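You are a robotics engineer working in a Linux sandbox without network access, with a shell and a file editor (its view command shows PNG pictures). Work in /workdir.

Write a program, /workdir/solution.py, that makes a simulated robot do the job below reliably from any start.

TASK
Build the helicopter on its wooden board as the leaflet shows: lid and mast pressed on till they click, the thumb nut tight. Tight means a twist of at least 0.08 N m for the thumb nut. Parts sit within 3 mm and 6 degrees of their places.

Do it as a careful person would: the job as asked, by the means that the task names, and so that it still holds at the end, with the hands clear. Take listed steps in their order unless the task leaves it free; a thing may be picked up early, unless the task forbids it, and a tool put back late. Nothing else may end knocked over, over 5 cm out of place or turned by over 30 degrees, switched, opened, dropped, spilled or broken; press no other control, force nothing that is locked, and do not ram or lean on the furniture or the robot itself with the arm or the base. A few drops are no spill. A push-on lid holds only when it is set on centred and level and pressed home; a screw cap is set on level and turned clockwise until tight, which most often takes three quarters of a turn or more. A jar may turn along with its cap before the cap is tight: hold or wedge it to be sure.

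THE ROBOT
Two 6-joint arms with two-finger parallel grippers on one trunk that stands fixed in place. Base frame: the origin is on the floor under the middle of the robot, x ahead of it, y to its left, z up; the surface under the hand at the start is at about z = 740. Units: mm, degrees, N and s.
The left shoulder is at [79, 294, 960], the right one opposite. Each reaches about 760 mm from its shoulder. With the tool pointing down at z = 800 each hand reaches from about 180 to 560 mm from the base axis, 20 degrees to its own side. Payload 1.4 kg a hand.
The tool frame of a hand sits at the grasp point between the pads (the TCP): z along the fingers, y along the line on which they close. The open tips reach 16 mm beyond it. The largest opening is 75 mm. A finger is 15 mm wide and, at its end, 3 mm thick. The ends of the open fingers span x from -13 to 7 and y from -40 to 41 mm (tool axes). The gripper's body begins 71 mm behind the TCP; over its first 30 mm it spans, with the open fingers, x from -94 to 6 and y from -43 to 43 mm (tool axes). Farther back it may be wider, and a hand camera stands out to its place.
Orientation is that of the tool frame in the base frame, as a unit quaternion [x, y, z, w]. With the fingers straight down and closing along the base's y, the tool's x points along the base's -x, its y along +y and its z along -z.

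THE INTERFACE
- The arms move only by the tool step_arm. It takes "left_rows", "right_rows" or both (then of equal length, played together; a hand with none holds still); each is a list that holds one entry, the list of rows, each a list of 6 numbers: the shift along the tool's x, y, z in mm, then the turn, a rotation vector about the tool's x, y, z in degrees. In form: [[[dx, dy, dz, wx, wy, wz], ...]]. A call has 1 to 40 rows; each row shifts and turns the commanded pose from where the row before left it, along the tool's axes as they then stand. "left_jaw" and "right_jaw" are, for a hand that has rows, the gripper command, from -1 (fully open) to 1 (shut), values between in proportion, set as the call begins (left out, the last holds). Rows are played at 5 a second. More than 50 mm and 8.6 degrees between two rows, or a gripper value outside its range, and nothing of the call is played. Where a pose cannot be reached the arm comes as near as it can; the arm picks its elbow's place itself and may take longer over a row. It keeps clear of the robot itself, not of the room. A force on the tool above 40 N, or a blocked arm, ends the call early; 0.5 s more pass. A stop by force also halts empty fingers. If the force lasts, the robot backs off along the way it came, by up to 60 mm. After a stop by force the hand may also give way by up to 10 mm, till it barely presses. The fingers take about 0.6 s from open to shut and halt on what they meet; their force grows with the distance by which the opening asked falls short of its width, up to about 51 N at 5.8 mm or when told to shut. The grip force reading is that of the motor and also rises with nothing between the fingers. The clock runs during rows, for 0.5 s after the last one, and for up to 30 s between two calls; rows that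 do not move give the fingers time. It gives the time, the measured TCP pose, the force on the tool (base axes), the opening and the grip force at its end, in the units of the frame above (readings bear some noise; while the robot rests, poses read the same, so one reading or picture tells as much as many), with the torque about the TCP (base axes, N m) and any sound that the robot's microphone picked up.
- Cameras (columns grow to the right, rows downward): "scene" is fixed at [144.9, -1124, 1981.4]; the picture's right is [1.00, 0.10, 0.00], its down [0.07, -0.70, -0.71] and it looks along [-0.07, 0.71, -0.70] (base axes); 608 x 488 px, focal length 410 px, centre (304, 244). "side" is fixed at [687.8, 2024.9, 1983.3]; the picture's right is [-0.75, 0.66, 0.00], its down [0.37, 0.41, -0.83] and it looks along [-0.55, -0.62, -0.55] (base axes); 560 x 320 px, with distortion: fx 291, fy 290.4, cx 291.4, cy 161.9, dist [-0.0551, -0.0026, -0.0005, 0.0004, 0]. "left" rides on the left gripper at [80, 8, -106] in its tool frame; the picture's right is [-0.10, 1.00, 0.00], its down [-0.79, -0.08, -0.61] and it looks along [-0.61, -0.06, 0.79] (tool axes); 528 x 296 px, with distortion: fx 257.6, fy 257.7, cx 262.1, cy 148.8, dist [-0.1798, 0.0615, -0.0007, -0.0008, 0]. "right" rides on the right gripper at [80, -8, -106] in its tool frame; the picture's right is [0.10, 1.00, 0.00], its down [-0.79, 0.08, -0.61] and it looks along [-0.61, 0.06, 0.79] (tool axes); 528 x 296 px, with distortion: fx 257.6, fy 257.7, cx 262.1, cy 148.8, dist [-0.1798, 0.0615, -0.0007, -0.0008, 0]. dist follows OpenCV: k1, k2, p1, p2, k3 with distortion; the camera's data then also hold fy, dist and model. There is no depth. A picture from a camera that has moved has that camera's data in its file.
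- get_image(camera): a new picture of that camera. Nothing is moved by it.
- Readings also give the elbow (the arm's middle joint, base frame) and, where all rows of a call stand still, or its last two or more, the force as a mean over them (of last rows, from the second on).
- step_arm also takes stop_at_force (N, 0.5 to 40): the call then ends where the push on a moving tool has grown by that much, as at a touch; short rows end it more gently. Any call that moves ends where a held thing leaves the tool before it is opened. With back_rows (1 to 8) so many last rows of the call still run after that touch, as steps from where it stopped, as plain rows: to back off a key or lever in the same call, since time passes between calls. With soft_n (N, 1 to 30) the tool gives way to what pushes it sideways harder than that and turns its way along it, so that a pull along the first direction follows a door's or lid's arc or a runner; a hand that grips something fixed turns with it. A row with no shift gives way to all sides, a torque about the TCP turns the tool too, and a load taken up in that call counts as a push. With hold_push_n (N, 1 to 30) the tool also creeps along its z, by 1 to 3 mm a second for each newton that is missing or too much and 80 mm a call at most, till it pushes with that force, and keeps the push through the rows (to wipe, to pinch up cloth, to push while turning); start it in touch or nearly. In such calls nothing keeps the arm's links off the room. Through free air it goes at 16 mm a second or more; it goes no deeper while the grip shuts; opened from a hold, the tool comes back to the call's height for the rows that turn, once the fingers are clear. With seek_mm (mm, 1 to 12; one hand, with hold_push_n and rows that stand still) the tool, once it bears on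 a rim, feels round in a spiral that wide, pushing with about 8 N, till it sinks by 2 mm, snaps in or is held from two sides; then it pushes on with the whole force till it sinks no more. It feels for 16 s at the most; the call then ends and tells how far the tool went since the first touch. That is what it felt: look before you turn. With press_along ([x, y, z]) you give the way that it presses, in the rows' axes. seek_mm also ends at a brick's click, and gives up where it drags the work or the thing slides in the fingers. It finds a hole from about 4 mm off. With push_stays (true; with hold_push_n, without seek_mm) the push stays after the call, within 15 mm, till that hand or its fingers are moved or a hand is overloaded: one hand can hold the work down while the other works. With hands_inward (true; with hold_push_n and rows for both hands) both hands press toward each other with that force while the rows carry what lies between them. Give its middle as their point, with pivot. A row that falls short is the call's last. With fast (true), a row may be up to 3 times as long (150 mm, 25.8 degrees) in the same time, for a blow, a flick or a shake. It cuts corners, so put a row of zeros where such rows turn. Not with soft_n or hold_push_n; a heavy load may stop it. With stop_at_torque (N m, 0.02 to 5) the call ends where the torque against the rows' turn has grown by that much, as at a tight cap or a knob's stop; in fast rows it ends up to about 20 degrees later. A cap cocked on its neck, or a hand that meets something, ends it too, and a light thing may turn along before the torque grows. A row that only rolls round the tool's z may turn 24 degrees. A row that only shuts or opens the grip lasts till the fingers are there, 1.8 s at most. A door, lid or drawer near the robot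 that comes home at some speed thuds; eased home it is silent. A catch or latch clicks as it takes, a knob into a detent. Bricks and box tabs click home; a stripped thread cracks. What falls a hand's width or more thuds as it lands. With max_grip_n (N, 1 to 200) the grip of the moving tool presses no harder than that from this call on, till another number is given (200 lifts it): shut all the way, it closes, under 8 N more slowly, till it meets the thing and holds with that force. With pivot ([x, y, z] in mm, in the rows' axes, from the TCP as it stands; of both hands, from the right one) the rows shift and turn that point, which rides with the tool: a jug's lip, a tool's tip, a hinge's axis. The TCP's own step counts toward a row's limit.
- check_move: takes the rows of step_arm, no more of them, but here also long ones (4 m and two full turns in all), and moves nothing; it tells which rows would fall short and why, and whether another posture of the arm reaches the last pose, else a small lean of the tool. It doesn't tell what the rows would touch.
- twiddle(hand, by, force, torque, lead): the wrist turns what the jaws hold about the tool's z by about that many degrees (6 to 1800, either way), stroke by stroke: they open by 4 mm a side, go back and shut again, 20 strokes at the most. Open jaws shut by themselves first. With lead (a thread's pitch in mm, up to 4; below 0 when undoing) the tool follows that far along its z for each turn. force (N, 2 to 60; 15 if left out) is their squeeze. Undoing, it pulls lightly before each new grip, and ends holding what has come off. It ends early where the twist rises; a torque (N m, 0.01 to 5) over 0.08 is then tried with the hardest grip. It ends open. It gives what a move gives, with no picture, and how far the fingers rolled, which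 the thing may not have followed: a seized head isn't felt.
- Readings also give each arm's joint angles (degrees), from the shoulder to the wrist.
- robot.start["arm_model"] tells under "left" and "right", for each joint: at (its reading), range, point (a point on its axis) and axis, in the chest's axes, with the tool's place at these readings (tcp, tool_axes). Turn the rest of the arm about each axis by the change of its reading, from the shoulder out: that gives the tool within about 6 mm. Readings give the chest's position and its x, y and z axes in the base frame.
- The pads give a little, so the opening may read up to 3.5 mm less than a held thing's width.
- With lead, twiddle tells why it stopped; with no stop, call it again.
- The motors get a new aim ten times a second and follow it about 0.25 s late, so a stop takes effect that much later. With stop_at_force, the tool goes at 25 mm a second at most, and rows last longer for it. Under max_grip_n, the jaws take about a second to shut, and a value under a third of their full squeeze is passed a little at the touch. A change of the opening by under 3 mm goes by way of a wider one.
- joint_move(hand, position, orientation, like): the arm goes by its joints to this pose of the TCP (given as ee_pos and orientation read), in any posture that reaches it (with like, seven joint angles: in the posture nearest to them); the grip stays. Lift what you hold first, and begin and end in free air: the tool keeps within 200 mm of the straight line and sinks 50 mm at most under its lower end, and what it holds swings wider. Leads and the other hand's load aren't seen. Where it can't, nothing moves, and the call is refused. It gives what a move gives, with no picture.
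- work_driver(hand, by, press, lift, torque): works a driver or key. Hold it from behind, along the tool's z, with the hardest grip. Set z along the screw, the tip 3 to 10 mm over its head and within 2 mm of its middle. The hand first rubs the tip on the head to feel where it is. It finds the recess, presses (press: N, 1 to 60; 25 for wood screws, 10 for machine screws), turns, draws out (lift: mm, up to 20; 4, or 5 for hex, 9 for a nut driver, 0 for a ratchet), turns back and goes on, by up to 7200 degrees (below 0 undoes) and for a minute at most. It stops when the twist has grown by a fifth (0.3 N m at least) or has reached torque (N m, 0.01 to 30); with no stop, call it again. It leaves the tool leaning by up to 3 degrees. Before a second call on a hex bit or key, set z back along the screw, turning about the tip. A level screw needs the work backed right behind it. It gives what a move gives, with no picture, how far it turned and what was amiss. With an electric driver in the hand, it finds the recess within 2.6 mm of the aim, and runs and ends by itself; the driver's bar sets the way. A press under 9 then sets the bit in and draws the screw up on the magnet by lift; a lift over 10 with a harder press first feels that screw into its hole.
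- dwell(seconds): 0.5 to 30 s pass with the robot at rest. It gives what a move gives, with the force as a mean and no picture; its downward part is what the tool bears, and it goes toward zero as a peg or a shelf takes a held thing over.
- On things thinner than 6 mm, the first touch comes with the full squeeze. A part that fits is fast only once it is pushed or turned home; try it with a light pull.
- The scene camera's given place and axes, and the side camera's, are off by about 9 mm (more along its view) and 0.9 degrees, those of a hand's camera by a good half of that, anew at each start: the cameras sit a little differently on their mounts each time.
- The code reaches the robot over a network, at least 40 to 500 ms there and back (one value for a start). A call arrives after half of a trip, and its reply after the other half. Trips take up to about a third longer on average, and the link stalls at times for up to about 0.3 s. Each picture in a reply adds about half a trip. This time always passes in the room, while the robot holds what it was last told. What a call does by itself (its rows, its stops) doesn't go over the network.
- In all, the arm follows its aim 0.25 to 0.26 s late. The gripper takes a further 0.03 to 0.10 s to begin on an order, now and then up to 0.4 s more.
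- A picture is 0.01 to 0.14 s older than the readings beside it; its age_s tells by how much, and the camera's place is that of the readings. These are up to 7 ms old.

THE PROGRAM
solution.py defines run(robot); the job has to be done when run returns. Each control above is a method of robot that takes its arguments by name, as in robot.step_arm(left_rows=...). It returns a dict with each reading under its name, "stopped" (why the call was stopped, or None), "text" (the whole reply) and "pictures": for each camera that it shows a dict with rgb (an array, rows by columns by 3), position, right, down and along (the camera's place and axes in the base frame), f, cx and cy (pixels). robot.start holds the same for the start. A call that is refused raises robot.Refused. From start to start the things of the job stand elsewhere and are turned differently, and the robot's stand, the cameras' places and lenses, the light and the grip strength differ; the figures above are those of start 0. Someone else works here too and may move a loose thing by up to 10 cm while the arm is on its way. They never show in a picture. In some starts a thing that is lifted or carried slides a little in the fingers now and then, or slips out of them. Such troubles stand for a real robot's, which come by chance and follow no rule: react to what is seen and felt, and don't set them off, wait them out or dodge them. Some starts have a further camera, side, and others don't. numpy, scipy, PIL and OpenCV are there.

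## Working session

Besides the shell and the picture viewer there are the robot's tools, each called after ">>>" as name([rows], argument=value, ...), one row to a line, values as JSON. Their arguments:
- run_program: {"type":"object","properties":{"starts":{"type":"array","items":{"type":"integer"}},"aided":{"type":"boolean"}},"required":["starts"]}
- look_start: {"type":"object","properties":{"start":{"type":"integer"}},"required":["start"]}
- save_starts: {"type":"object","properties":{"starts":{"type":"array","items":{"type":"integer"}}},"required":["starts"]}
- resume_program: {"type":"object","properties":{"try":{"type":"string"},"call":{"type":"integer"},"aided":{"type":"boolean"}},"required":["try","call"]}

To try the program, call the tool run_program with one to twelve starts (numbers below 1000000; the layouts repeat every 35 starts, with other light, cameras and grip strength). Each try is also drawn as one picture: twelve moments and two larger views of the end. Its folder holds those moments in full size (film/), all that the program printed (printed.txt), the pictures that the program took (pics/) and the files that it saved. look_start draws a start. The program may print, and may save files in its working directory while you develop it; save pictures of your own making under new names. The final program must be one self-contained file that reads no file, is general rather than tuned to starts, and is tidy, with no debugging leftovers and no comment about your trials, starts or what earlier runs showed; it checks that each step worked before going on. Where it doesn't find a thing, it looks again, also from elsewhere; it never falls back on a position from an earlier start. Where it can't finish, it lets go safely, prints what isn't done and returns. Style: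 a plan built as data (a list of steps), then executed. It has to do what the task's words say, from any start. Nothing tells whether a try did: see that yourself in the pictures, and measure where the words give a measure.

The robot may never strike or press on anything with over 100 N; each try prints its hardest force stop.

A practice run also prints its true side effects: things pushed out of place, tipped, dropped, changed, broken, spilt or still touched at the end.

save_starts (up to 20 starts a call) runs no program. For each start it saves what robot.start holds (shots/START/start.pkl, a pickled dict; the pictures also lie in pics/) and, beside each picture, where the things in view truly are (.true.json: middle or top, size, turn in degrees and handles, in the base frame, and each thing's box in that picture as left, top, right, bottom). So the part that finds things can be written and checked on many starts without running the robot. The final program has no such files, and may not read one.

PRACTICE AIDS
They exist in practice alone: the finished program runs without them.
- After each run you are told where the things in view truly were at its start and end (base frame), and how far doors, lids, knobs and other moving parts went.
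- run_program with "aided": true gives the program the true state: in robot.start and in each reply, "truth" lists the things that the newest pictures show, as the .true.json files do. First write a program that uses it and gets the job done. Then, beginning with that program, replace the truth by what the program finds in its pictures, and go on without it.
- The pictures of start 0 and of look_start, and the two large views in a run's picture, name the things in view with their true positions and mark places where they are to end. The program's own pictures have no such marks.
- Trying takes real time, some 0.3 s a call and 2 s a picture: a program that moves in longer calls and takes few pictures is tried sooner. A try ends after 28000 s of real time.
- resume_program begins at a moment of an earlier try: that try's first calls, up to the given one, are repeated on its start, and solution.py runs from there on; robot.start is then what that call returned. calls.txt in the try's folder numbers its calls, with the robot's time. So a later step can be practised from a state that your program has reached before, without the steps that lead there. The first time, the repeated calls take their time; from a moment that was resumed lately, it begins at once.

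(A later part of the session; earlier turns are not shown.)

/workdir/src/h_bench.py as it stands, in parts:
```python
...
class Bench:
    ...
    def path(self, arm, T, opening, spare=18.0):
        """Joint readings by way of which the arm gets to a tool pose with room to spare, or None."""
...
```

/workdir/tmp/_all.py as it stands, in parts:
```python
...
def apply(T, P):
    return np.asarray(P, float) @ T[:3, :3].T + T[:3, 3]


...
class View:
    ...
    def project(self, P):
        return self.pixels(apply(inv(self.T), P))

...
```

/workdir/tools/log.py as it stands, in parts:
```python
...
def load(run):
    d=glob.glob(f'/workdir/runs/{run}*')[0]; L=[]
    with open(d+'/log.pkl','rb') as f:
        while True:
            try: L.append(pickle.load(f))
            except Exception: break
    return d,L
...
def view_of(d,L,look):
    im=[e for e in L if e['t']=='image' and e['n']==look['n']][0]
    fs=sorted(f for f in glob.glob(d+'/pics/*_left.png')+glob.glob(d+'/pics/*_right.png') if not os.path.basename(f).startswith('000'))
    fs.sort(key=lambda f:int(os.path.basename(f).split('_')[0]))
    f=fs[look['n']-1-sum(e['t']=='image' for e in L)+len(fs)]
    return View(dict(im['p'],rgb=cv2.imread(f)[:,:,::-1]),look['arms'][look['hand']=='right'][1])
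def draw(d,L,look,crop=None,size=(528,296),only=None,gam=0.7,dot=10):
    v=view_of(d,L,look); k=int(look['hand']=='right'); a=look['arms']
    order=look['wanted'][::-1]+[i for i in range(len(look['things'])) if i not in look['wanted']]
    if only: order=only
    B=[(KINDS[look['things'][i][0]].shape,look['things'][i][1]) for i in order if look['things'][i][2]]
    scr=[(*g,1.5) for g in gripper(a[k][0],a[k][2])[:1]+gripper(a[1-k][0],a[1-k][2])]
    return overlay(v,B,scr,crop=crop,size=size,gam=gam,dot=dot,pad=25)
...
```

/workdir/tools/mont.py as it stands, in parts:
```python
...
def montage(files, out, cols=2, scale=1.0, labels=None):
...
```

>>> run_program(starts=[2,3,29,8,13,16], aided=true)

```text
start 2: the program ran to its end; ended at 204 s after 115 calls; force stops 0; side effects: none; picture: runs/013_start2/film.png
truly, at the start (base frame, mm): fuselage middle [230.0, 59.0, 762.0], turned 139.0 degrees; flight cell middle [295.0, 216.0, 765.0], turned 35.0 degrees; flight cell middle [201.0, 143.0, 765.0], turned 96.0 degrees; landing leg middle [391.0, 189.0, 789.0], turned 179.0 degrees; landing leg middle [390.0, 151.0, 789.0], turned 179.0 degrees; landing leg middle [390.0, 113.0, 789.0], turned 179.0 degrees; landing leg middle [389.0, 76.0, 789.0], turned 179.0 degrees; red rotor middle [549.0, -429.0, 748.0], turned -75.0 degrees; mast spacer middle [308.0, -408.0, 748.0], turned -32.0 degrees; blue rotor middle [448.0, -450.0, 748.0], turned -91.0 degrees; mast spacer middle [368.0, -440.0, 748.0], turned -72.0 degrees; solar panel middle [312.0, -519.0, 748.0], turned 98.0 degrees; fuselage lid middle [350.0, 308.0, 757.0], turned 18.0 degrees; rotor mast middle [201.0, -529.0, 802.0], turned -137.0 degrees; thumb nut middle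 [517.0, -171.0, 747.0], turned -109.0 degrees; leg holder middle [439.0, 132.0, 787.0], turned -91.0 degrees
truly, at the end (base frame, mm): fuselage middle [365.0, -120.0, 804.0], turned -90.0 degrees; flight cell middle [365.0, -109.0, 811.0], turned 90.0 degrees; flight cell middle [209.0, -400.0, 765.0], turned 77.0 degrees; landing leg middle [391.0, 189.0, 789.0], turned 179.0 degrees; landing leg middle [390.0, 151.0, 789.0], turned 179.0 degrees; landing leg middle [390.0, 113.0, 789.0], turned 179.0 degrees; landing leg middle [389.0, 76.0, 789.0], turned 179.0 degrees; red rotor middle [549.0, -429.0, 748.0], turned -75.0 degrees; mast spacer middle [308.0, -408.0, 748.0], turned -32.0 degrees; blue rotor middle [448.0, -450.0, 748.0], turned -91.0 degrees; mast spacer middle [368.0, -440.0, 748.0], turned -72.0 degrees; solar panel middle [312.0, -519.0, 748.0], turned 98.0 degrees; fuselage lid middle [350.0, 308.0, 757.0], turned 18.0 degrees; rotor mast middle [201.0, -529.0, 802.0], turned -137.0 degrees; thumb nut middle [517.0, -171.0, 747.0], turned -109.0 degrees; build board middle [365.0, -120.0, 765.0], turned -90.0 degrees
[63] 0 fuselage ok t=104 pics=27 cpu=10
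[83] Trouble: the cell is not where it was.
[113] 1 cell ok t=189 pics=44 cpu=17
[113] Trouble: no grasp of the cell is within reach.
[113] Trouble: no grasp of the cell is within reach.
[113] Trouble: no grasp of the cell is within reach.
[113] Trouble: no grasp of the cell is within reach.
[113] Trouble: no grasp of the cell is within reach.
[113] 2 cell FAILED t=189 pics=44 cpu=21
[113] Not done: cell, lid, leg, leg, leg, leg, mast, red rotor, spacer, blue rotor, spacer, panel, nut

start 3: the program ran to its end; ended at 663 s after 616 calls; force stops 0; side effects: hk leg3 is still touched; picture: runs/013_start3/film.png
truly, at the start (base frame, mm): fuselage middle [289.0, 126.0, 762.0], turned 121.0 degrees; flight cell middle [429.0, 354.0, 765.0], turned -84.0 degrees; flight cell middle [310.0, 33.0, 765.0], turned 15.0 degrees; landing leg middle [519.0, 327.0, 789.0], turned -161.0 degrees; landing leg middle [531.0, 290.0, 789.0], turned -161.0 degrees; landing leg middle [543.0, 254.0, 789.0], turned -161.0 degrees; landing leg middle [555.0, 218.0, 789.0], turned -161.0 degrees; red rotor middle [589.0, -345.0, 748.0], turned 86.0 degrees; mast spacer middle [291.0, -39.0, 748.0], turned -90.0 degrees; blue rotor middle [514.0, -363.0, 748.0], turned -87.0 degrees; mast spacer middle [278.0, -232.0, 748.0], turned 59.0 degrees; solar panel middle [388.0, -425.0, 748.0], turned 134.0 degrees; fuselage lid middle [422.0, 209.0, 757.0], turned 9.0 degrees; rotor mast middle [397.0, -235.0, 802.0], turned -77.0 degrees; thumb nut middle [316.0, -130.0, 747.0], turned 46.0 degrees; build board middle [465.0, -20.0, 765.0], turned -90.0 degrees
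truly, at the end (base frame, mm): fuselage middle [465.0, -21.0, 804.0], turned 90.0 degrees; flight cell middle [466.0, -32.0, 811.0], turned -90.0 degrees; flight cell middle [465.0, -9.0, 811.0], turned 90.0 degrees; landing leg middle [519.0, 327.0, 789.0], turned -161.0 degrees; landing leg middle [544.0, 255.0, 789.0], turned -161.0 degrees; landing leg middle [254.0, 427.0, 975.0], turned -147.0 degrees; red rotor middle [589.0, -345.0, 748.0], turned 86.0 degrees; mast spacer middle [291.0, -39.0, 748.0], turned -90.0 degrees; blue rotor middle [514.0, -363.0, 748.0], turned -87.0 degrees; solar panel middle [388.0, -425.0, 748.0], turned 134.0 degrees; fuselage lid middle [465.0, -21.0, 838.0], turned -90.0 degrees; rotor mast middle [397.0, -235.0, 802.0], turned -77.0 degrees; thumb nut middle [316.0, -130.0, 747.0], turned 46.0 degrees; leg holder middle [584.0, 288.0, 787.0], turned -71.0 degrees
[69] 0 fuselage ok t=99 pics=27 cpu=10
[100] 1 cell ok t=145 pics=38 cpu=14
[130] 2 cell ok t=188 pics=49 cpu=19
[162] 3 lid ok t=229 pics=60 cpu=24
[193] The leg was held up 11.9 mm above its place.
[208] The leg was held up 11.2 mm above its place.
[226] The leg was held up 12.2 mm above its place.
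[241] The leg was held up 10.6 mm above its place.
[254] The leg was held up 12.1 mm above its place.
[266] The leg was held up 12.0 mm above its place.
[268] Trouble: the leg does not go in.
[286] The leg was held up 12.2 mm above its place.
[304] The leg was held up 12.4 mm above its place.
[316] The leg was held up 12.5 mm above its place.
[337] The leg was held up 11.8 mm above its place.
[349] The leg was held up 12.3 mm above its place.
[361] The leg was held up 12.5 mm above its place.
[363] Trouble: the leg does not go in.
[381] The leg was held up 12.4 mm above its place.
[393] The leg was held up 12.6 mm above its place.
[411] The leg was held up 12.7 mm above its place.
[423] The leg was held up 12.4 mm above its place.
[438] The leg was held up 12.6 mm above its place.
[450] The leg was held up 12.5 mm above its place.
[452] Trouble: the leg does not go in.
[467] The leg was held up 12.6 mm above its place.
[485] The leg was held up 12.5 mm above its place.
[497] The leg was held up 12.8 mm above its place.
[512] The leg was held up 12.6 mm above its place.
[524] The leg was held up 12.3 mm above its place.
[536] The leg was held up 12.9 mm above its place.
[538] Trouble: the leg does not go in.
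[553] The leg was held up 12.5 mm above its place.
[564] The leg was held up 13.8 mm above its place.
[576] The leg was held up 12.6 mm above its place.
[588] The leg was held up 12.4 mm above its place.
[600] The leg was held up 12.3 mm above its place.
[612] The leg was held up 12.5 mm above its place.
[614] Trouble: the leg does not go in.
[614] 4 leg FAILED t=652 pics=194 cpu=63
[614] Not done: leg, leg, leg, leg, mast, red rotor, spacer, blue rotor, spacer, panel, nut

start 29: the program ran to its end; ended at 632 s after 558 calls; force stops 0; side effects: hk leg2 is still touched; picture: runs/013_start29/film.png
truly, at the start (base frame, mm): fuselage middle [348.0, -53.0, 762.0], turned 171.0 degrees; flight cell middle [388.0, 346.0, 765.0], turned -176.0 degrees; flight cell middle [415.0, 268.0, 765.0], turned -85.0 degrees; landing leg middle [576.0, 396.0, 789.0], turned 165.0 degrees; landing leg middle [567.0, 359.0, 789.0], turned 165.0 degrees; landing leg middle [557.0, 323.0, 789.0], turned 165.0 degrees; landing leg middle [548.0, 286.0, 789.0], turned 165.0 degrees; red rotor middle [647.0, -260.0, 748.0], turned -92.0 degrees; mast spacer middle [325.0, 41.0, 748.0], turned -176.0 degrees; blue rotor middle [568.0, -313.0, 748.0], turned -87.0 degrees; mast spacer middle [336.0, -153.0, 748.0], turned -177.0 degrees; solar panel middle [466.0, -382.0, 748.0], turned 8.0 degrees; fuselage lid middle [455.0, 192.0, 757.0], turned -175.0 degrees; rotor mast middle [417.0, -140.0, 802.0], turned -67.0 degrees; thumb nut middle [296.0, -250.0, 747.0], turned 42.0 degrees; build board middle [515.0, 30.0, 765.0], turned -90.0 degrees
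truly, at the end (base frame, mm): fuselage middle [515.0, 30.0, 804.0], turned 90.0 degrees; flight cell middle [515.0, 18.0, 811.0], turned 90.0 degrees; flight cell middle [515.0, 41.0, 811.0], turned -89.0 degrees; landing leg middle [572.0, 398.0, 789.0], turned 167.0 degrees; landing leg middle [564.0, 361.0, 789.0], turned 167.0 degrees; landing leg middle [250.0, 421.0, 984.0], turned -152.0 degrees; landing leg middle [567.0, 52.0, 768.0], turned 133.0 degrees; red rotor middle [647.0, -260.0, 748.0], turned -92.0 degrees; mast spacer middle [325.0, 41.0, 748.0], turned -176.0 degrees; blue rotor middle [568.0, -313.0, 748.0], turned -87.0 degrees; mast spacer middle [336.0, -153.0, 748.0], turned -177.0 degrees; solar panel middle [466.0, -382.0, 748.0], turned 8.0 degrees; fuselage lid middle [515.0, 30.0, 838.0], turned 90.0 degrees; rotor mast middle [417.0, -140.0, 802.0], turned -67.0 degrees; thumb nut middle [296.0, -250.0, 747.0], turned 42.0 degrees; leg holder middle [609.0, 331.0, 787.0], turned -102.0 degrees
[63] 0 fuselage ok t=94 pics=27 cpu=10
[98] 1 cell ok t=144 pics=38 cpu=15
[134] 2 cell ok t=193 pics=49 cpu=20
[164] 3 lid ok t=234 pics=60 cpu=25
[198] The leg was held up 12.3 mm above its place.
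[210] The leg was held up 12.3 mm above its place.
[222] The leg was held up 12.2 mm above its place.
[234] The leg was held up 12.2 mm above its place.
[246] The leg was held up 13.0 mm above its place.
[257] The leg was held up 13.5 mm above its place.
[259] Trouble: the leg does not go in.
[280] The leg was held up 12.5 mm above its place.
[292] The leg was held up 12.8 mm above its place.
[307] The leg was held up 12.4 mm above its place.
[319] The leg was held up 12.8 mm above its place.
[336] The leg was held up 13.7 mm above its place.
[348] The leg was held up 12.7 mm above its place.
[350] Trouble: the leg does not go in.
[368] The leg was held up 13.1 mm above its place.
[379] The leg was held up 13.6 mm above its place.
[391] The leg was held up 12.5 mm above its place.
[405] The leg was held up 13.7 mm above its place.
[419] The leg was held up 13.6 mm above its place.
[439] Trouble: the leg does not sit in its place.
[442] Trouble: the leg is not where it was.
[475] The leg was held up 14.9 mm above its place.
[486] The leg was held up 14.3 mm above its place.
[500] The leg was held up 14.4 mm above its place.
[515] The leg was held up 12.4 mm above its place.
[533] The leg was held up 12.9 mm above its place.
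[554] The leg was held up 12.3 mm above its place.
[556] Trouble: the leg does not go in.
[556] 4 leg FAILED t=620 pics=175 cpu=60
[556] Not done: leg, leg, leg, leg, mast, red rotor, spacer, blue rotor, spacer, panel, nut

start 8: the program ran to its end; ended at 1098 s after 901 calls; force stops 0; side effects: hk spacer0 is still touched; picture: runs/013_start8/film.png
truly, at the start (base frame, mm): fuselage middle [226.0, -141.0, 762.0], turned 0.0 degrees; flight cell middle [350.0, 365.0, 765.0], turned -45.0 degrees; flight cell middle [508.0, 396.0, 765.0], turned -20.0 degrees; landing leg middle [477.0, 258.0, 789.0], turned -166.0 degrees; landing leg middle [486.0, 221.0, 789.0], turned -166.0 degrees; landing leg middle [495.0, 184.0, 789.0], turned -166.0 degrees; landing leg middle [504.0, 147.0, 789.0], turned -166.0 degrees; red rotor middle [505.0, -334.0, 748.0], turned -90.0 degrees; mast spacer middle [346.0, 168.0, 748.0], turned 8.0 degrees; blue rotor middle [394.0, -306.0, 748.0], turned 95.0 degrees; solar panel middle [287.0, -417.0, 748.0], turned 158.0 degrees; fuselage lid middle [258.0, 405.0, 757.0], turned 66.0 degrees; rotor mast middle [604.0, -349.0, 802.0], turned 96.0 degrees; thumb nut middle [608.0, -79.0, 747.0], turned 78.0 degrees; build board middle [415.0, -20.0, 765.0], turned -90.0 degrees; leg holder middle [538.0, 215.0, 787.0], turned -76.0 degrees
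truly, at the end (base frame, mm): flight cell middle [415.0, -8.0, 811.0], turned -90.0 degrees; flight cell middle [415.0, -31.0, 811.0], turned -90.0 degrees; landing leg middle [367.0, -66.0, 809.0], turned -137.0 degrees; landing leg middle [367.0, 27.0, 809.0], turned 136.0 degrees; landing leg middle [461.0, -67.0, 809.0], turned -45.0 degrees; landing leg middle [461.0, 28.0, 809.0], turned 47.0 degrees; red rotor middle [414.0, -19.0, 882.0], turned 106.0 degrees; mast spacer middle [413.0, -23.0, 986.0], turned 16.0 degrees; blue rotor middle [414.0, -19.0, 914.0], turned 35.0 degrees; mast spacer middle [415.0, -19.0, 898.0], turned -179.0 degrees; solar panel middle [287.0, -417.0, 748.0], turned 158.0 degrees; fuselage lid middle [415.0, -20.0, 838.0], turned -90.0 degrees; rotor mast middle [414.0, -19.0, 904.0], turned 180.0 degrees; thumb nut middle [608.0, -79.0, 747.0], turned 78.0 degrees; build board middle [415.0, -20.0, 765.0], turned -90.0 degrees; leg holder middle [541.0, 213.0, 787.0], turned -77.0 degrees
[63] 0 fuselage ok t=94 pics=27 cpu=10
[94] 1 cell ok t=134 pics=38 cpu=14
[126] 2 cell ok t=183 pics=49 cpu=19
[162] 3 lid ok t=231 pics=60 cpu=23
[191] The leg was held up 12.9 mm above its place.
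[206] The leg was held up 12.7 mm above its place.
[221] The leg was held up 12.9 mm above its place.
[236] The leg was held up 11.3 mm above its place.
[251] The leg was held up 12.7 mm above its place.
[266] The leg was held up 12.9 mm above its place.
[268] Trouble: the leg does not go in.
[283] The leg was held up 12.7 mm above its place.
[295] The leg was held up 12.8 mm above its place.
[310] The leg was held up 12.8 mm above its place.
[322] The leg was held up 12.7 mm above its place.
[334] The leg was held up 12.7 mm above its place.
[346] The leg was held up 12.6 mm above its place.
[348] Trouble: the leg does not go in.
[366] The leg was held up 12.8 mm above its place.
[378] The leg was held up 12.5 mm above its place.
[390] The leg was held up 12.7 mm above its place.
[402] The leg was held up 13.0 mm above its place.
[420] The leg was held up 12.5 mm above its place.
[435] The leg was held up 12.9 mm above its place.
[437] Trouble: the leg does not go in.
[452] The leg was held up 13.0 mm above its place.
[464] The leg was held up 12.7 mm above its place.
[479] The leg was held up 12.5 mm above its place.
[494] The leg was held up 12.4 mm above its place.
[506] The leg was held up 10.6 mm above its place.
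[521] The leg was held up 13.5 mm above its place.
[523] Trouble: the leg does not go in.
[541] The leg was held up 12.9 mm above its place.
[558] The leg was held up 13.8 mm above its place.
[570] The leg was held up 12.7 mm above its place.
[582] The leg was held up 12.5 mm above its place.
[603] 4 leg ok t=647 pics=192 cpu=62
[657] 5 leg ok t=735 pics=209 cpu=69
[695] 6 leg ok t=787 pics=221 cpu=73
[727] 7 leg ok t=836 pics=233 cpu=77
[764] 8 mast ok t=889 pics=244 cpu=81
[809] 9 red rotor ok t=953 pics=255 cpu=85
[845] 10 spacer ok t=1008 pics=266 cpu=90
[848] Trouble: the blue rotor is not where it was.
[883] 11 blue rotor ok t=1062 pics=278 cpu=94
[901] CAP reached

start 13: the program ran to its end; ended at 634 s after 345 calls; force stops 0; side effects: none; picture: runs/013_start13/film.png
truly, at the start (base frame, mm): fuselage middle [397.0, 432.0, 762.0], turned 39.0 degrees; flight cell middle [432.0, 238.0, 765.0], turned -169.0 degrees; flight cell middle [394.0, 139.0, 765.0], turned 172.0 degrees; landing leg middle [519.0, 270.0, 789.0], turned -155.0 degrees; landing leg middle [535.0, 235.0, 789.0], turned -155.0 degrees; landing leg middle [551.0, 201.0, 789.0], turned -155.0 degrees; landing leg middle [567.0, 166.0, 789.0], turned -155.0 degrees; red rotor middle [647.0, -242.0, 748.0], turned 95.0 degrees; mast spacer middle [307.0, -142.0, 748.0], turned -115.0 degrees; blue rotor middle [507.0, -406.0, 748.0], turned -79.0 degrees; mast spacer middle [401.0, -402.0, 748.0], turned -166.0 degrees; solar panel middle [338.0, -528.0, 748.0], turned 160.0 degrees; fuselage lid middle [344.0, 234.0, 757.0], turned 17.0 degrees; rotor mast middle [365.0, -243.0, 802.0], turned 81.0 degrees; thumb nut middle [335.0, -360.0, 747.0], turned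 33.0 degrees; leg holder middle [588.0, 239.0, 787.0], turned -65.0 degrees
truly, at the end (base frame, mm): fuselage middle [465.0, -70.0, 804.0], turned -90.0 degrees; flight cell middle [465.0, -81.0, 811.0], turned 90.0 degrees; flight cell middle [465.0, -59.0, 811.0], turned 90.0 degrees; landing leg middle [426.0, -116.0, 816.0], turned -137.0 degrees; landing leg middle [418.0, -23.0, 809.0], turned 135.0 degrees; landing leg middle [512.0, -118.0, 809.0], turned -45.0 degrees; landing leg middle [512.0, -22.0, 809.0], turned 45.0 degrees; red rotor middle [647.0, -242.0, 748.0], turned 95.0 degrees; mast spacer middle [307.0, -142.0, 748.0], turned -115.0 degrees; blue rotor middle [507.0, -406.0, 748.0], turned -79.0 degrees; mast spacer middle [401.0, -402.0, 748.0], turned -166.0 degrees; solar panel middle [338.0, -528.0, 748.0], turned 160.0 degrees; fuselage lid middle [465.0, -70.0, 838.0], turned -90.0 degrees; rotor mast middle [365.0, -243.0, 802.0], turned 81.0 degrees; thumb nut middle [335.0, -360.0, 747.0], turned 33.0 degrees; leg holder middle [592.0, 237.0, 787.0], turned -66.0 degrees
[69] 0 fuselage ok t=127 pics=27 cpu=10
[100] 1 cell ok t=186 pics=38 cpu=15
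[133] 2 cell ok t=247 pics=49 cpu=19
[175] 3 lid ok t=316 pics=60 cpu=24
[209] 4 leg ok t=383 pics=72 cpu=29
[251] The leg was held up 11.5 mm above its place.
[273] 5 leg ok t=499 pics=94 cpu=40
[304] 6 leg ok t=550 pics=106 cpu=44
[340] Trouble: the leg does not sit in its place.
[344] Trouble: the leg is not where it was.
[344] Trouble: lost leg.
[344] Trouble: lost leg.
[344] Trouble: lost leg.
[344] 7 leg FAILED t=630 pics=119 cpu=47
[344] Not done: leg, mast, red rotor, spacer, blue rotor, spacer, panel, nut

start 16: the program ran to its end; ended at 683 s after 580 calls; force stops 0; side effects: hk leg3 is still touched; picture: runs/013_start16/film.png
truly, at the start (base frame, mm): fuselage middle [329.0, 202.0, 762.0], turned 129.0 degrees; flight cell middle [251.0, 250.0, 765.0], turned 27.0 degrees; flight cell middle [309.0, 105.0, 765.0], turned 71.0 degrees; landing leg middle [476.0, 247.0, 789.0], turned -173.0 degrees; landing leg middle [480.0, 210.0, 789.0], turned -173.0 degrees; landing leg middle [485.0, 172.0, 789.0], turned -173.0 degrees; landing leg middle [489.0, 134.0, 789.0], turned -173.0 degrees; red rotor middle [592.0, -367.0, 748.0], turned -71.0 degrees; mast spacer middle [255.0, -31.0, 748.0], turned -166.0 degrees; blue rotor middle [451.0, -408.0, 748.0], turned -103.0 degrees; mast spacer middle [230.0, -106.0, 748.0], turned -178.0 degrees; solar panel middle [276.0, -335.0, 748.0], turned 80.0 degrees; fuselage lid middle [350.0, 428.0, 757.0], turned -30.0 degrees; rotor mast middle [230.0, -220.0, 802.0], turned 93.0 degrees; thumb nut middle [300.0, -218.0, 747.0], turned -153.0 degrees; build board middle [415.0, -70.0, 765.0], turned -90.0 degrees
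truly, at the end (base frame, mm): fuselage middle [415.0, -71.0, 804.0], turned 90.0 degrees; flight cell middle [415.0, -59.0, 811.0], turned 91.0 degrees; landing leg middle [476.0, 248.0, 789.0], turned -173.0 degrees; landing leg middle [481.0, 210.0, 789.0], turned -173.0 degrees; landing leg middle [485.0, 172.0, 789.0], turned -173.0 degrees; landing leg middle [252.0, 424.0, 971.0], turned -147.0 degrees; red rotor middle [592.0, -367.0, 748.0], turned -71.0 degrees; mast spacer middle [255.0, -31.0, 748.0], turned -166.0 degrees; blue rotor middle [451.0, -408.0, 748.0], turned -103.0 degrees; mast spacer middle [230.0, -106.0, 748.0], turned -178.0 degrees; solar panel middle [276.0, -335.0, 748.0], turned 80.0 degrees; fuselage lid middle [415.0, -71.0, 838.0], turned -90.0 degrees; rotor mast middle [230.0, -220.0, 802.0], turned 93.0 degrees; thumb nut middle [300.0, -218.0, 747.0], turned -153.0 degrees; leg holder middle [532.0, 197.0, 787.0], turned -83.0 degrees
[63] 0 fuselage ok t=98 pics=27 cpu=11
[98] 1 cell ok t=150 pics=38 cpu=15
[132] 2 cell ok t=204 pics=49 cpu=19
[166] 3 lid ok t=259 pics=60 cpu=24
[195] The leg was held up 12.6 mm above its place.
[213] The leg was held up 12.3 mm above its place.
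[225] The leg was held up 12.4 mm above its place.
[237] The leg was held up 12.5 mm above its place.
[249] The leg was held up 12.4 mm above its place.
[261] The leg was held up 12.7 mm above its place.
[263] Trouble: the leg does not go in.
[280] The leg was held up 13.6 mm above its place.
[292] The leg was held up 12.9 mm above its place.
[303] The leg was held up 13.7 mm above its place.
[314] The leg was held up 14.0 mm above its place.
[325] The leg was held up 13.7 mm above its place.
[336] The leg was held up 13.9 mm above its place.
[338] Trouble: the leg does not go in.
[352] The leg was held up 14.1 mm above its place.
[363] The leg was held up 14.5 mm above its place.
[377] The leg was held up 14.4 mm above its place.
[391] The leg was held up 14.3 mm above its place.
[408] The leg was held up 14.4 mm above its place.
[422] The leg was held up 14.0 mm above its place.
[424] Trouble: the leg does not go in.
[438] The leg was held up 14.4 mm above its place.
[449] The leg was held up 14.4 mm above its place.
[463] The leg was held up 14.2 mm above its place.
[474] The leg was held up 14.6 mm above its place.
[485] The leg was held up 14.5 mm above its place.
[496] The leg was held up 14.6 mm above its place.
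[498] Trouble: the leg does not go in.
[512] The leg was held up 14.0 mm above its place.
[523] The leg was held up 14.5 mm above its place.
[534] The leg was held up 14.5 mm above its place.
[548] The leg was held up 14.3 mm above its place.
[559] The leg was held up 14.4 mm above its place.
[576] The leg was held up 14.3 mm above its place.
[578] Trouble: the leg does not go in.
[578] 4 leg FAILED t=671 pics=194 cpu=62
[578] Not done: leg, leg, leg, leg, mast, red rotor, spacer, blue rotor, spacer, panel, nut
```

```bash
cd /workdir; cat tmp/dry_a.txt tmp/dry_b.txt | grep -v '^$' | sed 's/| fuse.*| lid/.. lid/' | cut -c1-260
```

```text
#0 board [465. -20.] .. lid L1.4t18 | leg L3.2t26@82 | leg L9.9t72@82>relay | leg L2.0t18d6@92 | leg L2.5t26@82 | mast R0.3t24 | red  R2.8t42d6@10 | spac R2.3t30d6 | blue R2.0t30@10 | spac R2.3t30d6 | pane R0.5t30 | nut R2.0t30 calls 316 rows 2136 pics 170 cpu
#1 board [415. -70.] .. lid L1.3t18 | leg L2.8t26@82 | leg R7.4t45@27 | leg L2.0t18d6@92 | leg L2.5t26@82 | mast R0.1t18 | red  R2.8t42d6@10 | spac R2.0t18d6[5s] | blue R1.7t24@10 | spac L2.3t30d6 
   nopath left [ 327.   19. 1047.] ([], 'margin 47') -> [ 218. -188.  798.] (['jaws-trunk -1', 'hous-trunk 5'], 'margin 30')
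FAIL the left arm finds no free way | pane R0.3t24 | nut R1.6t18 calls 290 rows 1999 pics 154 cpu 37
#2 board [ 365. -120.] .. lid L1.3t18 | leg L2.7t26@82 | leg R3.5t31@82 | leg L2.0t18d6@92 | leg R2.7t31@82 | mast R0.1t12 | red  R2.2t18d3@10 | spac R1.8t18d6[14s] | blue R1.4t18@10 | spac R1.7t12d3[16s] | pane R0.2t18 | nut R1.5t18 
   nopath right [ 350. -128. 1003.] ([], 'margin 24') -> [ 507. -157.  803.] (['hous-blue rotor6 7'], 'margin 36')
FAIL the right arm finds no free way calls 294 rows 2094 pics 154 cpu 62
#3 board [465. -20.] .. lid L1.4t18 | leg L3.1t26@82 | leg L9.9t72@82>relay | leg L2.0t18d6@92 | leg L2.6t26@82 | mast R0.3t24 | red  R2.8t42d6@10 | spac L2.3t30d6 | blue R2.0t30@10 | spac R2.3t30d6 | pane R0.5t30 | nut R2.0t30 
   nopath right [ 313. -134.  784.] (['hous-blue rotor6 -1'], 'margin 30') -> [ 460.  -22. 1009.] ([], 'margin 28')
FAIL the right arm finds no free way calls 307 rows 2182 pics 162 cpu 35
#4 board [515. -20.] .. lid L2.1t36 | leg L3.5t50@82 | leg R9.8t66@67>relay | leg L2.2t24d6@92 | leg L2.5t26@82 | mast R0.4t30 | red  R2.8t36@19 | spac L2.8t42d6 | blue R2.2t30@11 | spac R2.5t30d6 | pane R0.7t36 | nut FAIL no grasp of the nut is within reach c
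#5 board [465. -70.] .. lid L1.8t30 | leg L3.3t45@82 | leg L10.0t72@82>relay | leg L2.2t24d6@92 | leg L2.9t26@82 | mast R0.2t18 | red  R2.8t42d6@10 | spac R2.1t24d6 | blue R1.7t24@11 | spac R2.1t24d6[10s] | pane R0.4t24 | nut R1.7t24 calls 317 rows 2148 pics 1
#6 board [465. -70.] .. lid R0.9t6 | leg L3.4t50@82 | leg R10.9t60@67>relay | leg L2.1t18d6@92 | leg L2.9t26@82 | mast R0.2t18 | red  R2.8t42d6@10 | spac R2.3t30d6 | blue R1.7t24@10 | spac R2.1t24d6[9s] | pane R0.4t24 | nut R1.7t24 calls 315 rows 2109 pics 170
#7 board [415. -70.] .. lid L1.3t18 | leg L2.7t26@82 | leg R10.0t66@82>relay[5s] | leg L2.0t18d6@92 | leg L2.5t26@82 | mast R0.1t18 | red  R2.8t42d6@10 | spac R2.0t18d6[6s] | blue R1.6t18@10 | spac R2.3t18d6 | pane R0.3t24 | nut R1.6t18 calls 317 rows 2219 pic
#8 board [415. -20.] .. lid L1.0t12 | leg L2.7t26@82 | leg R10.6t54@67>relay[5s] | leg L2.0t18d6@92 | leg L2.5t26@82 | mast R0.3t24 | red  R2.8t30d3@10 | spac R2.1t24d6[7s] | blue R1.7t24@10 | spac R2.1t24d6[9s] | pane R0.3t24 | nut R2.0t30 calls 318 rows 2193
#9 board [ 365. -170.] .. lid L1.8t30 | leg L2.8t37@82 | leg R7.0t29@47 | leg L2.2t24d6@92 | leg R2.7t36d6@92 | mast R0.2t12 | red  R2.2t18d3@10 | spac R2.0t18d3 | blue R1.4t12@10 | spac R2.0t18d3 | pane R0.2t18 | nut R1.5t12 calls 315 rows 2364 pics 165 cpu 4
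#10 board [ 365. -170.] .. lid L1.8t30 | leg L2.7t26@82 | leg R4.5t26@82 | leg L2.2t24d6@92 | leg R2.6t31@82 | mast R0.1t12 | red  R2.2t18d3@10 | spac R1.8t12d6[11s] | blue R1.4t12@10 | spac R1.7t12d3[20s] | pane R0.2t18 | nut R1.5t18 calls 313 rows 2211 pics 
#11 board [415. -20.] .. lid L1.0t12 | leg L2.7t26@82 | leg L10.5t66@82>relay | leg L2.0t18d6@92 | leg L2.5t26@82 | mast R0.2t18 | red  R2.8t42d6@10 | spac R2.3t30d6 | blue R1.7t24@10 | spac R2.1t24d6[10s] | pane R0.5t24 | nut R1.7t24 calls 315 rows 2140 pics 
#12 board [ 515. -170.] .. lid L5.3t12>relay R0.6t0 | leg L9.7t72@82>relay | leg L9.6t72@82>relay | leg L2.9t42d6@92 | leg R2.7t37@82 | mast R0.3t18 | red  R2.8t36@19 | spac R2.1t24d6[7s] | blue R1.8t24@10 | spac R2.1t24d6[8s] | pane R0.4t24 | nut R2.3t36 call
#13 board [465. -70.] .. lid L2.0t24 | leg L4.5t56@82 | leg R9.1t72@82>relay | leg L2.1t18d6@92 | leg L3.0t26@82 | mast R0.2t18 | red  R2.8t42d6@10 | spac R2.1t24d6[6s] | blue R1.7t24@10 | spac R2.1t24d6[10s] | pane R0.4t24 | nut R1.7t24 calls 316 rows 2127 pi
#14 board [365. -70.] .. lid R0.2t0 | leg L2.4t6d3@92 | leg R9.7t66@67>relay | leg L2.0t18d6@92 | leg L2.5t26@82 | mast R0.3t24 | red  R2.3t18d3@10 | spac R1.8t18d6[8s] | blue R1.5t18@10 | spac R1.8t18d6[16s] | pane R0.2t18 | nut R2.4t12 calls 322 rows 2342 pi
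#15 board [ 465. -120.] .. lid L2.1t36 | leg L3.3t45@82 | leg R10.3t66@67>relay | leg L2.4t24d6@92 | leg L3.1t45@82 | mast R0.1t18 | red  R2.8t36@19 | spac R2.1t24d6[6s] | blue R1.7t24@10 | spac R2.1t24d6[6s] | pane R0.3t24 | nut R1.7t24 calls 316 rows 2154 pi
#16 board [415. -70.] .. lid L1.3t18 | leg L2.7t26@82 | leg R10.0t66@82>relay[5s] | leg L2.0t18d6@92 | leg L2.6t26@82 | mast R0.1t18 | red  R2.7t36@19 | spac R2.0t18d6[5s] | blue R1.6t18@10 | spac R2.0t18d6 | pane R0.3t24 | nut R1.6t18 calls 318 rows 2233 pics
#17 board [ 465. -120.] .. lid R0.6t0 | leg L3.3t45@82 | leg L9.1t72@82>relay | leg L2.4t24d6@92 | leg R2.7t37@82 | mast R0.1t18 | red  R2.8t36@19 | spac R8.9t12>relay R2.1t24d6[5s] | blue R1.7t24@10 | spac R2.1t24d6 | pane R0.3t24 | nut R1.7t24 calls 330 rows
#18 board [ 465. -120.] .. lid L2.6t36 | leg L3.3t45@82 | leg L9.1t72@82>relay | leg L2.4t24d6@92 | leg R4.7t53@67 | mast R0.1t18 | red  R2.8t42@19 | spac R2.1t24d6 | blue R1.7t24@11 | spac R2.1t24d6 | pane R0.3t24 | nut R1.7t24 calls 318 rows 2229 pics 170 cp
#19 board [365. -70.] .. lid R1.9t12 | leg L2.3t6d3@92 | leg L6.1t35@82 | leg L2.0t18d6@92 | leg L2.5t26@82 | mast R0.2t12 
   nopath right [ 385. -217.  912.] ([], 'margin 6') -> [ 204. -266.  872.] (['jaws-trunk -0'], 'margin 24')
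FAIL the right arm finds no free way | red  R2.3t18d3@10 | spac R2.1t18d3 | blue R1.5t18@10 | spac R1.8t18d6[8s] | pane R0.2t18 | nut R2.1t18 calls 290 rows 2029 pics 154 cpu 36
#20 board [ 515. -170.] .. lid R0.6t0 | leg L9.2t72@82>relay | leg L10.5t66@82>relay | leg L2.9t42d6@92 | leg R2.9t43@82 | mast R0.3t18 | red  R2.8t36@19 | spac R2.1t24d6[6s] | blue R1.9t24@11 | spac R2.1t24d6 | pane R0.4t24 | nut FAIL no grasp of the nut is w
#21 board [415. -20.] .. lid R1.3t18 | leg L2.2t0d3@92 | leg L10.8t72@82>relay | leg L2.0t18d6@92 | leg L2.4t26@82 | mast R0.2t18 | red  R2.8t30d3@10 | spac R2.1t24d6 | blue R1.7t24@11 | spac R2.1t24d6[8s] | pane R0.3t24 | nut FAIL no grasp of the nut is withi
#22 board [ 465. -120.] .. lid L2.1t36 | leg L3.3t50@82 | leg L9.1t72@82>relay | leg L2.4t30d6@92 | leg L3.2t45@82 | mast R0.1t18 | red  R2.8t42d6@10 | spac R2.1t24d6[5s] | blue R1.7t24@10 | spac R2.1t24d6[8s] | pane R0.3t24 | nut R1.7t24 calls 316 rows 2189 p
#23 board [415. -70.] .. lid L1.3t18 | leg L2.7t26@82 | leg R9.9t72@82>relay[5s] | leg L2.0t18d6@92 | leg L2.5t26@82 | mast R0.1t18 | red  R2.8t42d6@10 | spac R2.0t18d6[6s] | blue R1.6t18@10 | spac R2.0t18d6[13s] | pane R0.3t24 | nut R2.0t30 calls 316 rows 215
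#24 board [ 465. -120.] .. lid L2.6t36 | leg L3.2t45@82 | leg R9.5t66@82>relay | leg L2.4t24d6@92 | leg R3.1t49@82 | mast R0.1t18 | red  R2.8t42d6@10 | spac R2.1t24d6[7s] | blue R1.7t24@10 | spac FAIL no grasp of the spacer is within reach | pane R0.3t24 | nut
   nopath right [ 712. -336.  783.] (['jaws-leaflet -1', 'hous-leaflet -1', 'load-leaflet -1'], 'margin 22') -> [ 459. -118. 1008.] ([], 'margin 39')
FAIL the right arm finds no free way calls 285 rows 2045 pics 151 cpu 37
#25 board [415. -20.] .. lid L1.0t12 | leg L2.2t0d3@92 | leg L10.5t60@82>relay | leg L2.0t18d6@92 | leg L2.5t26@82 | mast R0.2t18 | red  R2.8t30d3@11 | spac R2.1t24d6[8s] | blue R1.7t24@11 | spac R2.7t24d3 | pane R0.3t24 | nut R2.4t42 
   nopath right [ 269. -119.  783.] (['hous-blue rotor6 -1'], 'margin 25') -> [ 410.  -24. 1008.] ([], 'margin 55')
FAIL the right arm finds no free way calls 307 rows 2238 pics 158 cpu 46
#26 board [465.  30.] .. lid L1.1t12 | leg L2.9t26@82 | leg L8.4t72@82>relay[6s] L8.6t60@82>relay[5s] L8.8t42@67>relay L8.8t42@67>relay L8.8t42@67>relay[6s] FAIL loop | leg L2.2t18d6@92 | leg L2.5t26@82 | mast L0.3t24 | red  R2.8t42d6@10 | spac L2.3t24d6[9s] |
#27 board [415. -20.] .. lid L1.1t6 | leg L2.7t26@82 | leg R9.4t72@82>relay[5s] | leg L2.0t18d6@92 | leg L2.4t26@82 | mast R0.2t18 | red  R2.8t30d3@10 | spac R2.1t24d6[10s] | blue R1.7t24@11 | spac R2.1t24d6[11s] | pane R0.3t24 | nut R1.7t24 calls 317 rows 213
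#28 board [ 415. -170.] .. lid R0.6t6 | leg L9.5t72@82>relay[5s] | leg R9.3t72@82>relay | leg L2.4t30d6@92 | leg R2.7t37@82 | mast R0.1t12 | red  R2.5t18d3@10 | spac R1.8t18d6[16s] | blue R1.5t18@10 | spac R2.6t36d6 | pane R0.2t18 | nut R1.5t18 
   nopath right [ 399. -177. 1003.] ([], 'margin 23') -> [ 250. -353.  803.] (['hous-blue rotor6 8'], 'margin 21')
FAIL the right arm finds no free way calls 307 rows 2130 pics 164 cpu 65
#29 board [515.  30.] .. lid L1.6t18 | leg L3.7t45@82 | leg L8.3t60@82>relay L8.9t54@82>relay L8.9t54@82>relay[5s] L8.9t54@82>relay L8.9t54@82>relay FAIL loop | leg L2.2t24d6@92 | leg L2.5t31@82 | mast L0.4t30 | red  R2.8t42d6@10 | spac L2.4t30d6 | blue R2.4t3
#30 board [465. -20.] .. lid L1.4t18 | leg L3.3t26@82 | leg L9.9t72@82>relay | leg L2.0t18d6@92 | leg L2.4t26@82 | mast L0.3t24 | red  R2.8t42d6@10 | spac R2.3t30d6[8s] | blue R2.0t30@10 
   nopath right [443. -37. 954.] ([], 'margin 45') -> [ 499. -301.  798.] (['hous-red rotor5 10'], 'margin 25')
FAIL the right arm finds no free way | spac R2.3t30d6 | pane R0.5t30 | nut R2.2t36 
   nopath right [437. -25. 999.] ([], 'margin 31') -> [610. -85. 795.] ([], 'margin 46')
FAIL the right arm finds no free way calls 275 rows 1887 pics 148 cpu 52
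#31 board [415. -20.] .. lid L1.0t12 | leg L2.7t26@82 | leg L11.2t72@82>relay | leg L2.0t18d6@92 | leg L2.4t26@82 | mast R0.2t18 | red  R2.8t30d3@10 | spac R2.6t36d6 | blue R1.7t24@11 | spac R2.1t24d6[6s] | pane R0.3t24 | nut R1.7t24 calls 315 rows 2181 pics 1
#32 board [515. -20.] .. lid L2.1t36 | leg L3.4t45@82 | leg R9.7t66@67>relay | leg L2.2t24d6@92 | leg L2.6t26@82 | mast R0.4t30 | red  R2.8t42d6@10 | spac R2.5t30d6[5s] | blue R2.1t30@11 | spac R2.5t30d6 | pane R0.7t36 | nut R2.2t36 calls 314 rows 2127 pics 17
#33 board [ 465. -170.] .. lid L4.9t0>relay[8s] R0.3t0 | leg L7.5t50@27 | leg R5.7t45@82 | leg R2.4t26@82 | leg R2.6t31@82 | mast R0.1t18 | red  R2.8t42d6@10 | spac R2.0t18d6[6s] | blue R1.7t18@10 | spac R2.0t18d6[13s] | pane R0.3t24 | nut R1.7t18 calls 327 ro
#34 board [415. -20.] .. lid L1.2t6 | leg L2.7t26@82 | leg R9.7t66@67>relay | leg L2.0t18d6@92 | leg L2.5t26@82 | mast R0.2t18 | red  R2.8t30d3@10 | spac R2.1t24d6[11s] | blue R1.7t24@10 | spac R2.1t24d6[11s] | pane R0.3t24 | nut R1.7t24 calls 317 rows 2183 pi
```

```bash
cd /workdir; export OMP_NUM_THREADS=1 OPENBLAS_NUM_THREADS=1; python tools/log.py 013_start3 163 208 cfmn | cut -c1-170; python - <<'E'
import sys; sys.path.insert(0,'tools')
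from log import *
ims=[];lab=[]
for run,lo,hi in (('013_start3',183,206),('013_start16',185,200),('013_start8',181,196)):
    d,L=load(run)
    looks=[e for e in L if e['t']=='look' and lo<=e['call']<=hi]
    for h in('left','right'):
        e=[x for x in looks if x['hand']==h][-1]
        v=view_of(d,L,e); lid=e['things'][3][1]; c=v.project(apply(lid,(0,0,35))); r=60
        crop=tuple(int(x) for x in (max(c[0]-r,0),max(c[1]-r*.8,0),c[0]+r,c[1]+r*.8))
        ims.append(draw(d,L,e,crop,(560,450),only=[e['wanted'][-1],3],dot=8,gam=0.55)); lab.append(f"{run} {e['call']} {h}")
montage(ims[::2]+ims[1::2],'tmp/m.png',3,1,lab[::2]+lab[1::2])
E
```

```text
163 l 23 p 554.3 201.3 873.6 lag -1.6 0.1 0.0 0.5d F 0 -0 -1 w 19.4  
164   l leg16 True m0.68 n259 s1 step 0.1 -0.1 0.1 0.1 -0.1 -0.1 sig 0.3 0.4 0.4 0.2 0.2 0.2
165 l 5 p 563.2 210.6 849.6 lag -1.8 0.2 0.4 0.2d F 1 -1 1 w 19.4  
166   l leg16 True m0.70 n243 s1 step 0.1 -0.1 0.0 0.1 -0.0 -0.0 sig 0.3 0.4 0.3 0.2 0.2 0.2
167 l 3 p 567.6 214.3 838.7 lag -1.1 0.3 0.5 0.6d F -5 2 1 w 19.4  
168 l 2 p 569.7 216.2 833.6 lag -0.2 0.9 1.0 0.6d F -1 1 1 w 19.4  
169 l 2 p 568.7 216.0 831.7 lag -0.6 1.3 -0.5 0.5d F 1 0 0 w 19.4  
170 l 2 p 568.6 215.6 831.9 lag -0.6 1.3 -1.0 0.5d F 0 -0 0 w 19.4  
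171 l 4 p 569.1 214.9 831.6 lag -0.1 0.6 -1.3 0.2d F 4 -2 0 w 4.9  
172 l 17 p 571.1 214.6 852.6 lag 0.8 -0.1 0.4 0.4d F 2 -1 -0 w 4.9  
173   l holder1 True m0.65 n270 s0 step -0.6 -0.1 0.2 -0.0 0.1 0.2 sig 1.2 1.6 0.8 0.2 0.2 0.6
174 l 4 p 570.4 214.9 865.4 lag 0.4 0.3 -2.1 0.2d F -1 -1 -2 w 4.9  
175   l leg16 True m0.87 n108 s0 step 0.0 -0.0 0.0 0.0 -0.0 -0.0 sig 1.8 1.2 0.7 0.6 1.2 0.7
175 ## plan leg left cost -3.4 drop 0 tilt 25 pad [32. -0. 80.] relay None cpu 0
176 l 39 p 500.3 19.0 889.3 lag 0.2 2.3 -1.2 0.6d F 4 -2 1 w 4.9  
177   l leg16 True m0.82 n109 s2 step -0.0 -0.2 0.1 -0.3 -0.0 -0.2 sig 1.7 1.2 0.6 0.6 1.1 0.7
178 r 6 p 360.2 5.4 894.1 lag -0.8 -0.3 -0.3 0.6d F -0 -2 -1 w 74.5  
179   r lid3 True m0.52 n355 s0 step -0.0 0.0 0.1 0.0 0.0 0.0 sig 0.3 0.4 0.3 0.3 0.3 0.3
179   r leg16 True m0.50 n202 s0 step 0.2 0.2 0.2 0.1 0.0 -0.1 sig 1.6 1.2 0.6 0.6 1.0 0.7
180 l 4 p 496.8 17.4 878.4 lag -1.0 2.2 -1.7 0.3d F 2 -1 -1 w 4.9  
181 l 3 p 499.1 16.4 876.6 lag 0.3 1.6 0.9 0.2d F -4 3 -1 w 4.9  
182   l leg16 True m0.81 n111 s0 step -0.1 -0.1 0.1 -0.1 0.0 -0.1 sig 0.8 1.1 0.5 0.6 0.6 0.7
183   r leg16 True m0.46 n200 s1 step 0.4 0.2 0.3 0.1 -0.1 -0.1 sig 0.8 1.2 0.4 0.5 0.5 0.7
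184 l 3 p 497.7 17.9 870.7 lag -0.9 1.7 0.6 0.4d F 2 -0 1 w 4.9  
185   l leg16 True m0.83 n111 s0 step -0.0 -0.0 0.0 -0.0 0.0 -0.0 sig 0.8 1.1 0.5 0.6 0.5 0.7
186   r leg16 True m0.48 n202 s0 step -0.1 0.1 0.1 0.0 0.1 -0.1 sig 0.8 1.2 0.4 0.5 0.5 0.7
187 l 3 p 498.1 18.6 865.5 lag -1.6 2.1 -1.9 0.5d F -4 2 -1 w 4.9  
      miss -0.2 1.2 12.9 0.1 0.3 -0.1
188 l 3 p 499.8 17.4 873.7 lag -0.5 1.2 -2.1 0.2d F -0 0 -2 w 4.9  
189 l 2 p 499.3 17.3 871.7 lag -0.9 1.5 -0.2 0.3d F 3 -1 1 w 4.9  
190 l 3 p 499.3 17.7 869.1 lag -0.8 1.9 0.5 0.3d F 2 -2 1 w 4.9  
      miss 0.4 -0.0 16.0 -0.0 -0.2 -0.1
191 l 2 p 500.0 17.6 866.4 lag 0.1 2.0 1.5 0.3d F 0 -0 1 w 4.9  
      miss 1.0 -0.5 13.3 -0.1 -0.2 -0.1
192 l 2 p 499.0 16.5 865.2 lag -0.8 1.0 3.2 0.5d F 3 -0 6 w 4.9  
      miss -0.5 -0.7 12.4 -0.0 0.3 0.2
193 l 2 p 498.8 16.2 864.5 lag -1.0 0.8 5.5 0.9d F 4 1 10 w 4.9  
      miss -0.7 -0.8 11.9 -0.5 0.7 0.3
193 ## The leg was held up 11.9 mm above its place.
194 l 5 p 500.5 16.2 882.9 lag 0.6 0.6 -0.1 0.5d F 1 0 1 w 4.9  
195 l 2 p 499.3 16.0 879.1 lag 0.1 0.4 -0.4 0.3d F -5 2 -0 w 4.9  
196 l 3 p 499.4 16.9 875.3 lag 0.3 1.0 0.6 0.5d F -0 0 -0 w 4.9  
197   l leg16 True m0.82 n111 s0 step -0.0 -0.0 0.1 -0.0 0.0 -0.0 sig 0.8 1.1 0.5 0.6 0.5 0.7
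198   r leg16 True m0.49 n200 s0 step 0.0 0.1 0.2 0.0 0.0 -0.1 sig 0.8 1.2 0.4 0.5 0.5 0.7
199 l 3 p 498.0 17.9 868.5 lag -0.5 1.7 -1.1 0.7d F 4 -1 1 w 4.9  
200   l leg16 True m0.84 n110 s0 step 0.0 -0.0 -0.0 -0.0 -0.0 -0.0 sig 0.8 1.1 0.5 0.6 0.5 0.7
201   r leg16 True m0.45 n201 s0 step -0.3 0.0 -0.1 0.0 0.1 -0.0 sig 0.8 1.1 0.4 0.5 0.5 0.7
202 l 2 p 499.1 18.0 869.2 lag -0.0 2.1 0.8 0.8d F -2 1 1 w 4.9  
      miss 0.8 0.3 16.5 0.1 0.1 0.1
203 l 2 p 499.4 16.4 871.3 lag 0.4 0.8 -3.2 0.4d F -1 0 -1 w 4.9  
204 l 2 p 498.2 16.7 867.8 lag -0.7 1.3 -2.8 0.5d F 5 -1 -0 w 4.9  
205 l 2 p 498.3 17.1 866.4 lag -0.8 1.7 -2.1 0.5d F -4 2 -2 w 4.9  
      miss -0.2 0.6 13.4 0.0 -0.1 -0.2
206 l 2 p 499.1 17.3 866.4 lag -0.4 2.0 0.0 0.3d F 2 -1 2 w 4.9  
      miss 0.5 0.1 13.4 -0.2 -0.2 -0.1
207 l 2 p 498.3 16.5 865.1 lag -1.1 1.3 1.7 0.7d F 3 -1 6 w 4.9  
      miss -0.6 0.2 12.4 -0.2 0.4 -0.2
208 l 2 p 497.5 16.3 863.7 lag -1.9 1.1 3.3 0.9d F 3 -0 6 w 4.9  
      miss -1.3 0.6 11.2 -0.2 0.6 -0.2
208 ## The leg was held up 11.2 mm above its place.
```

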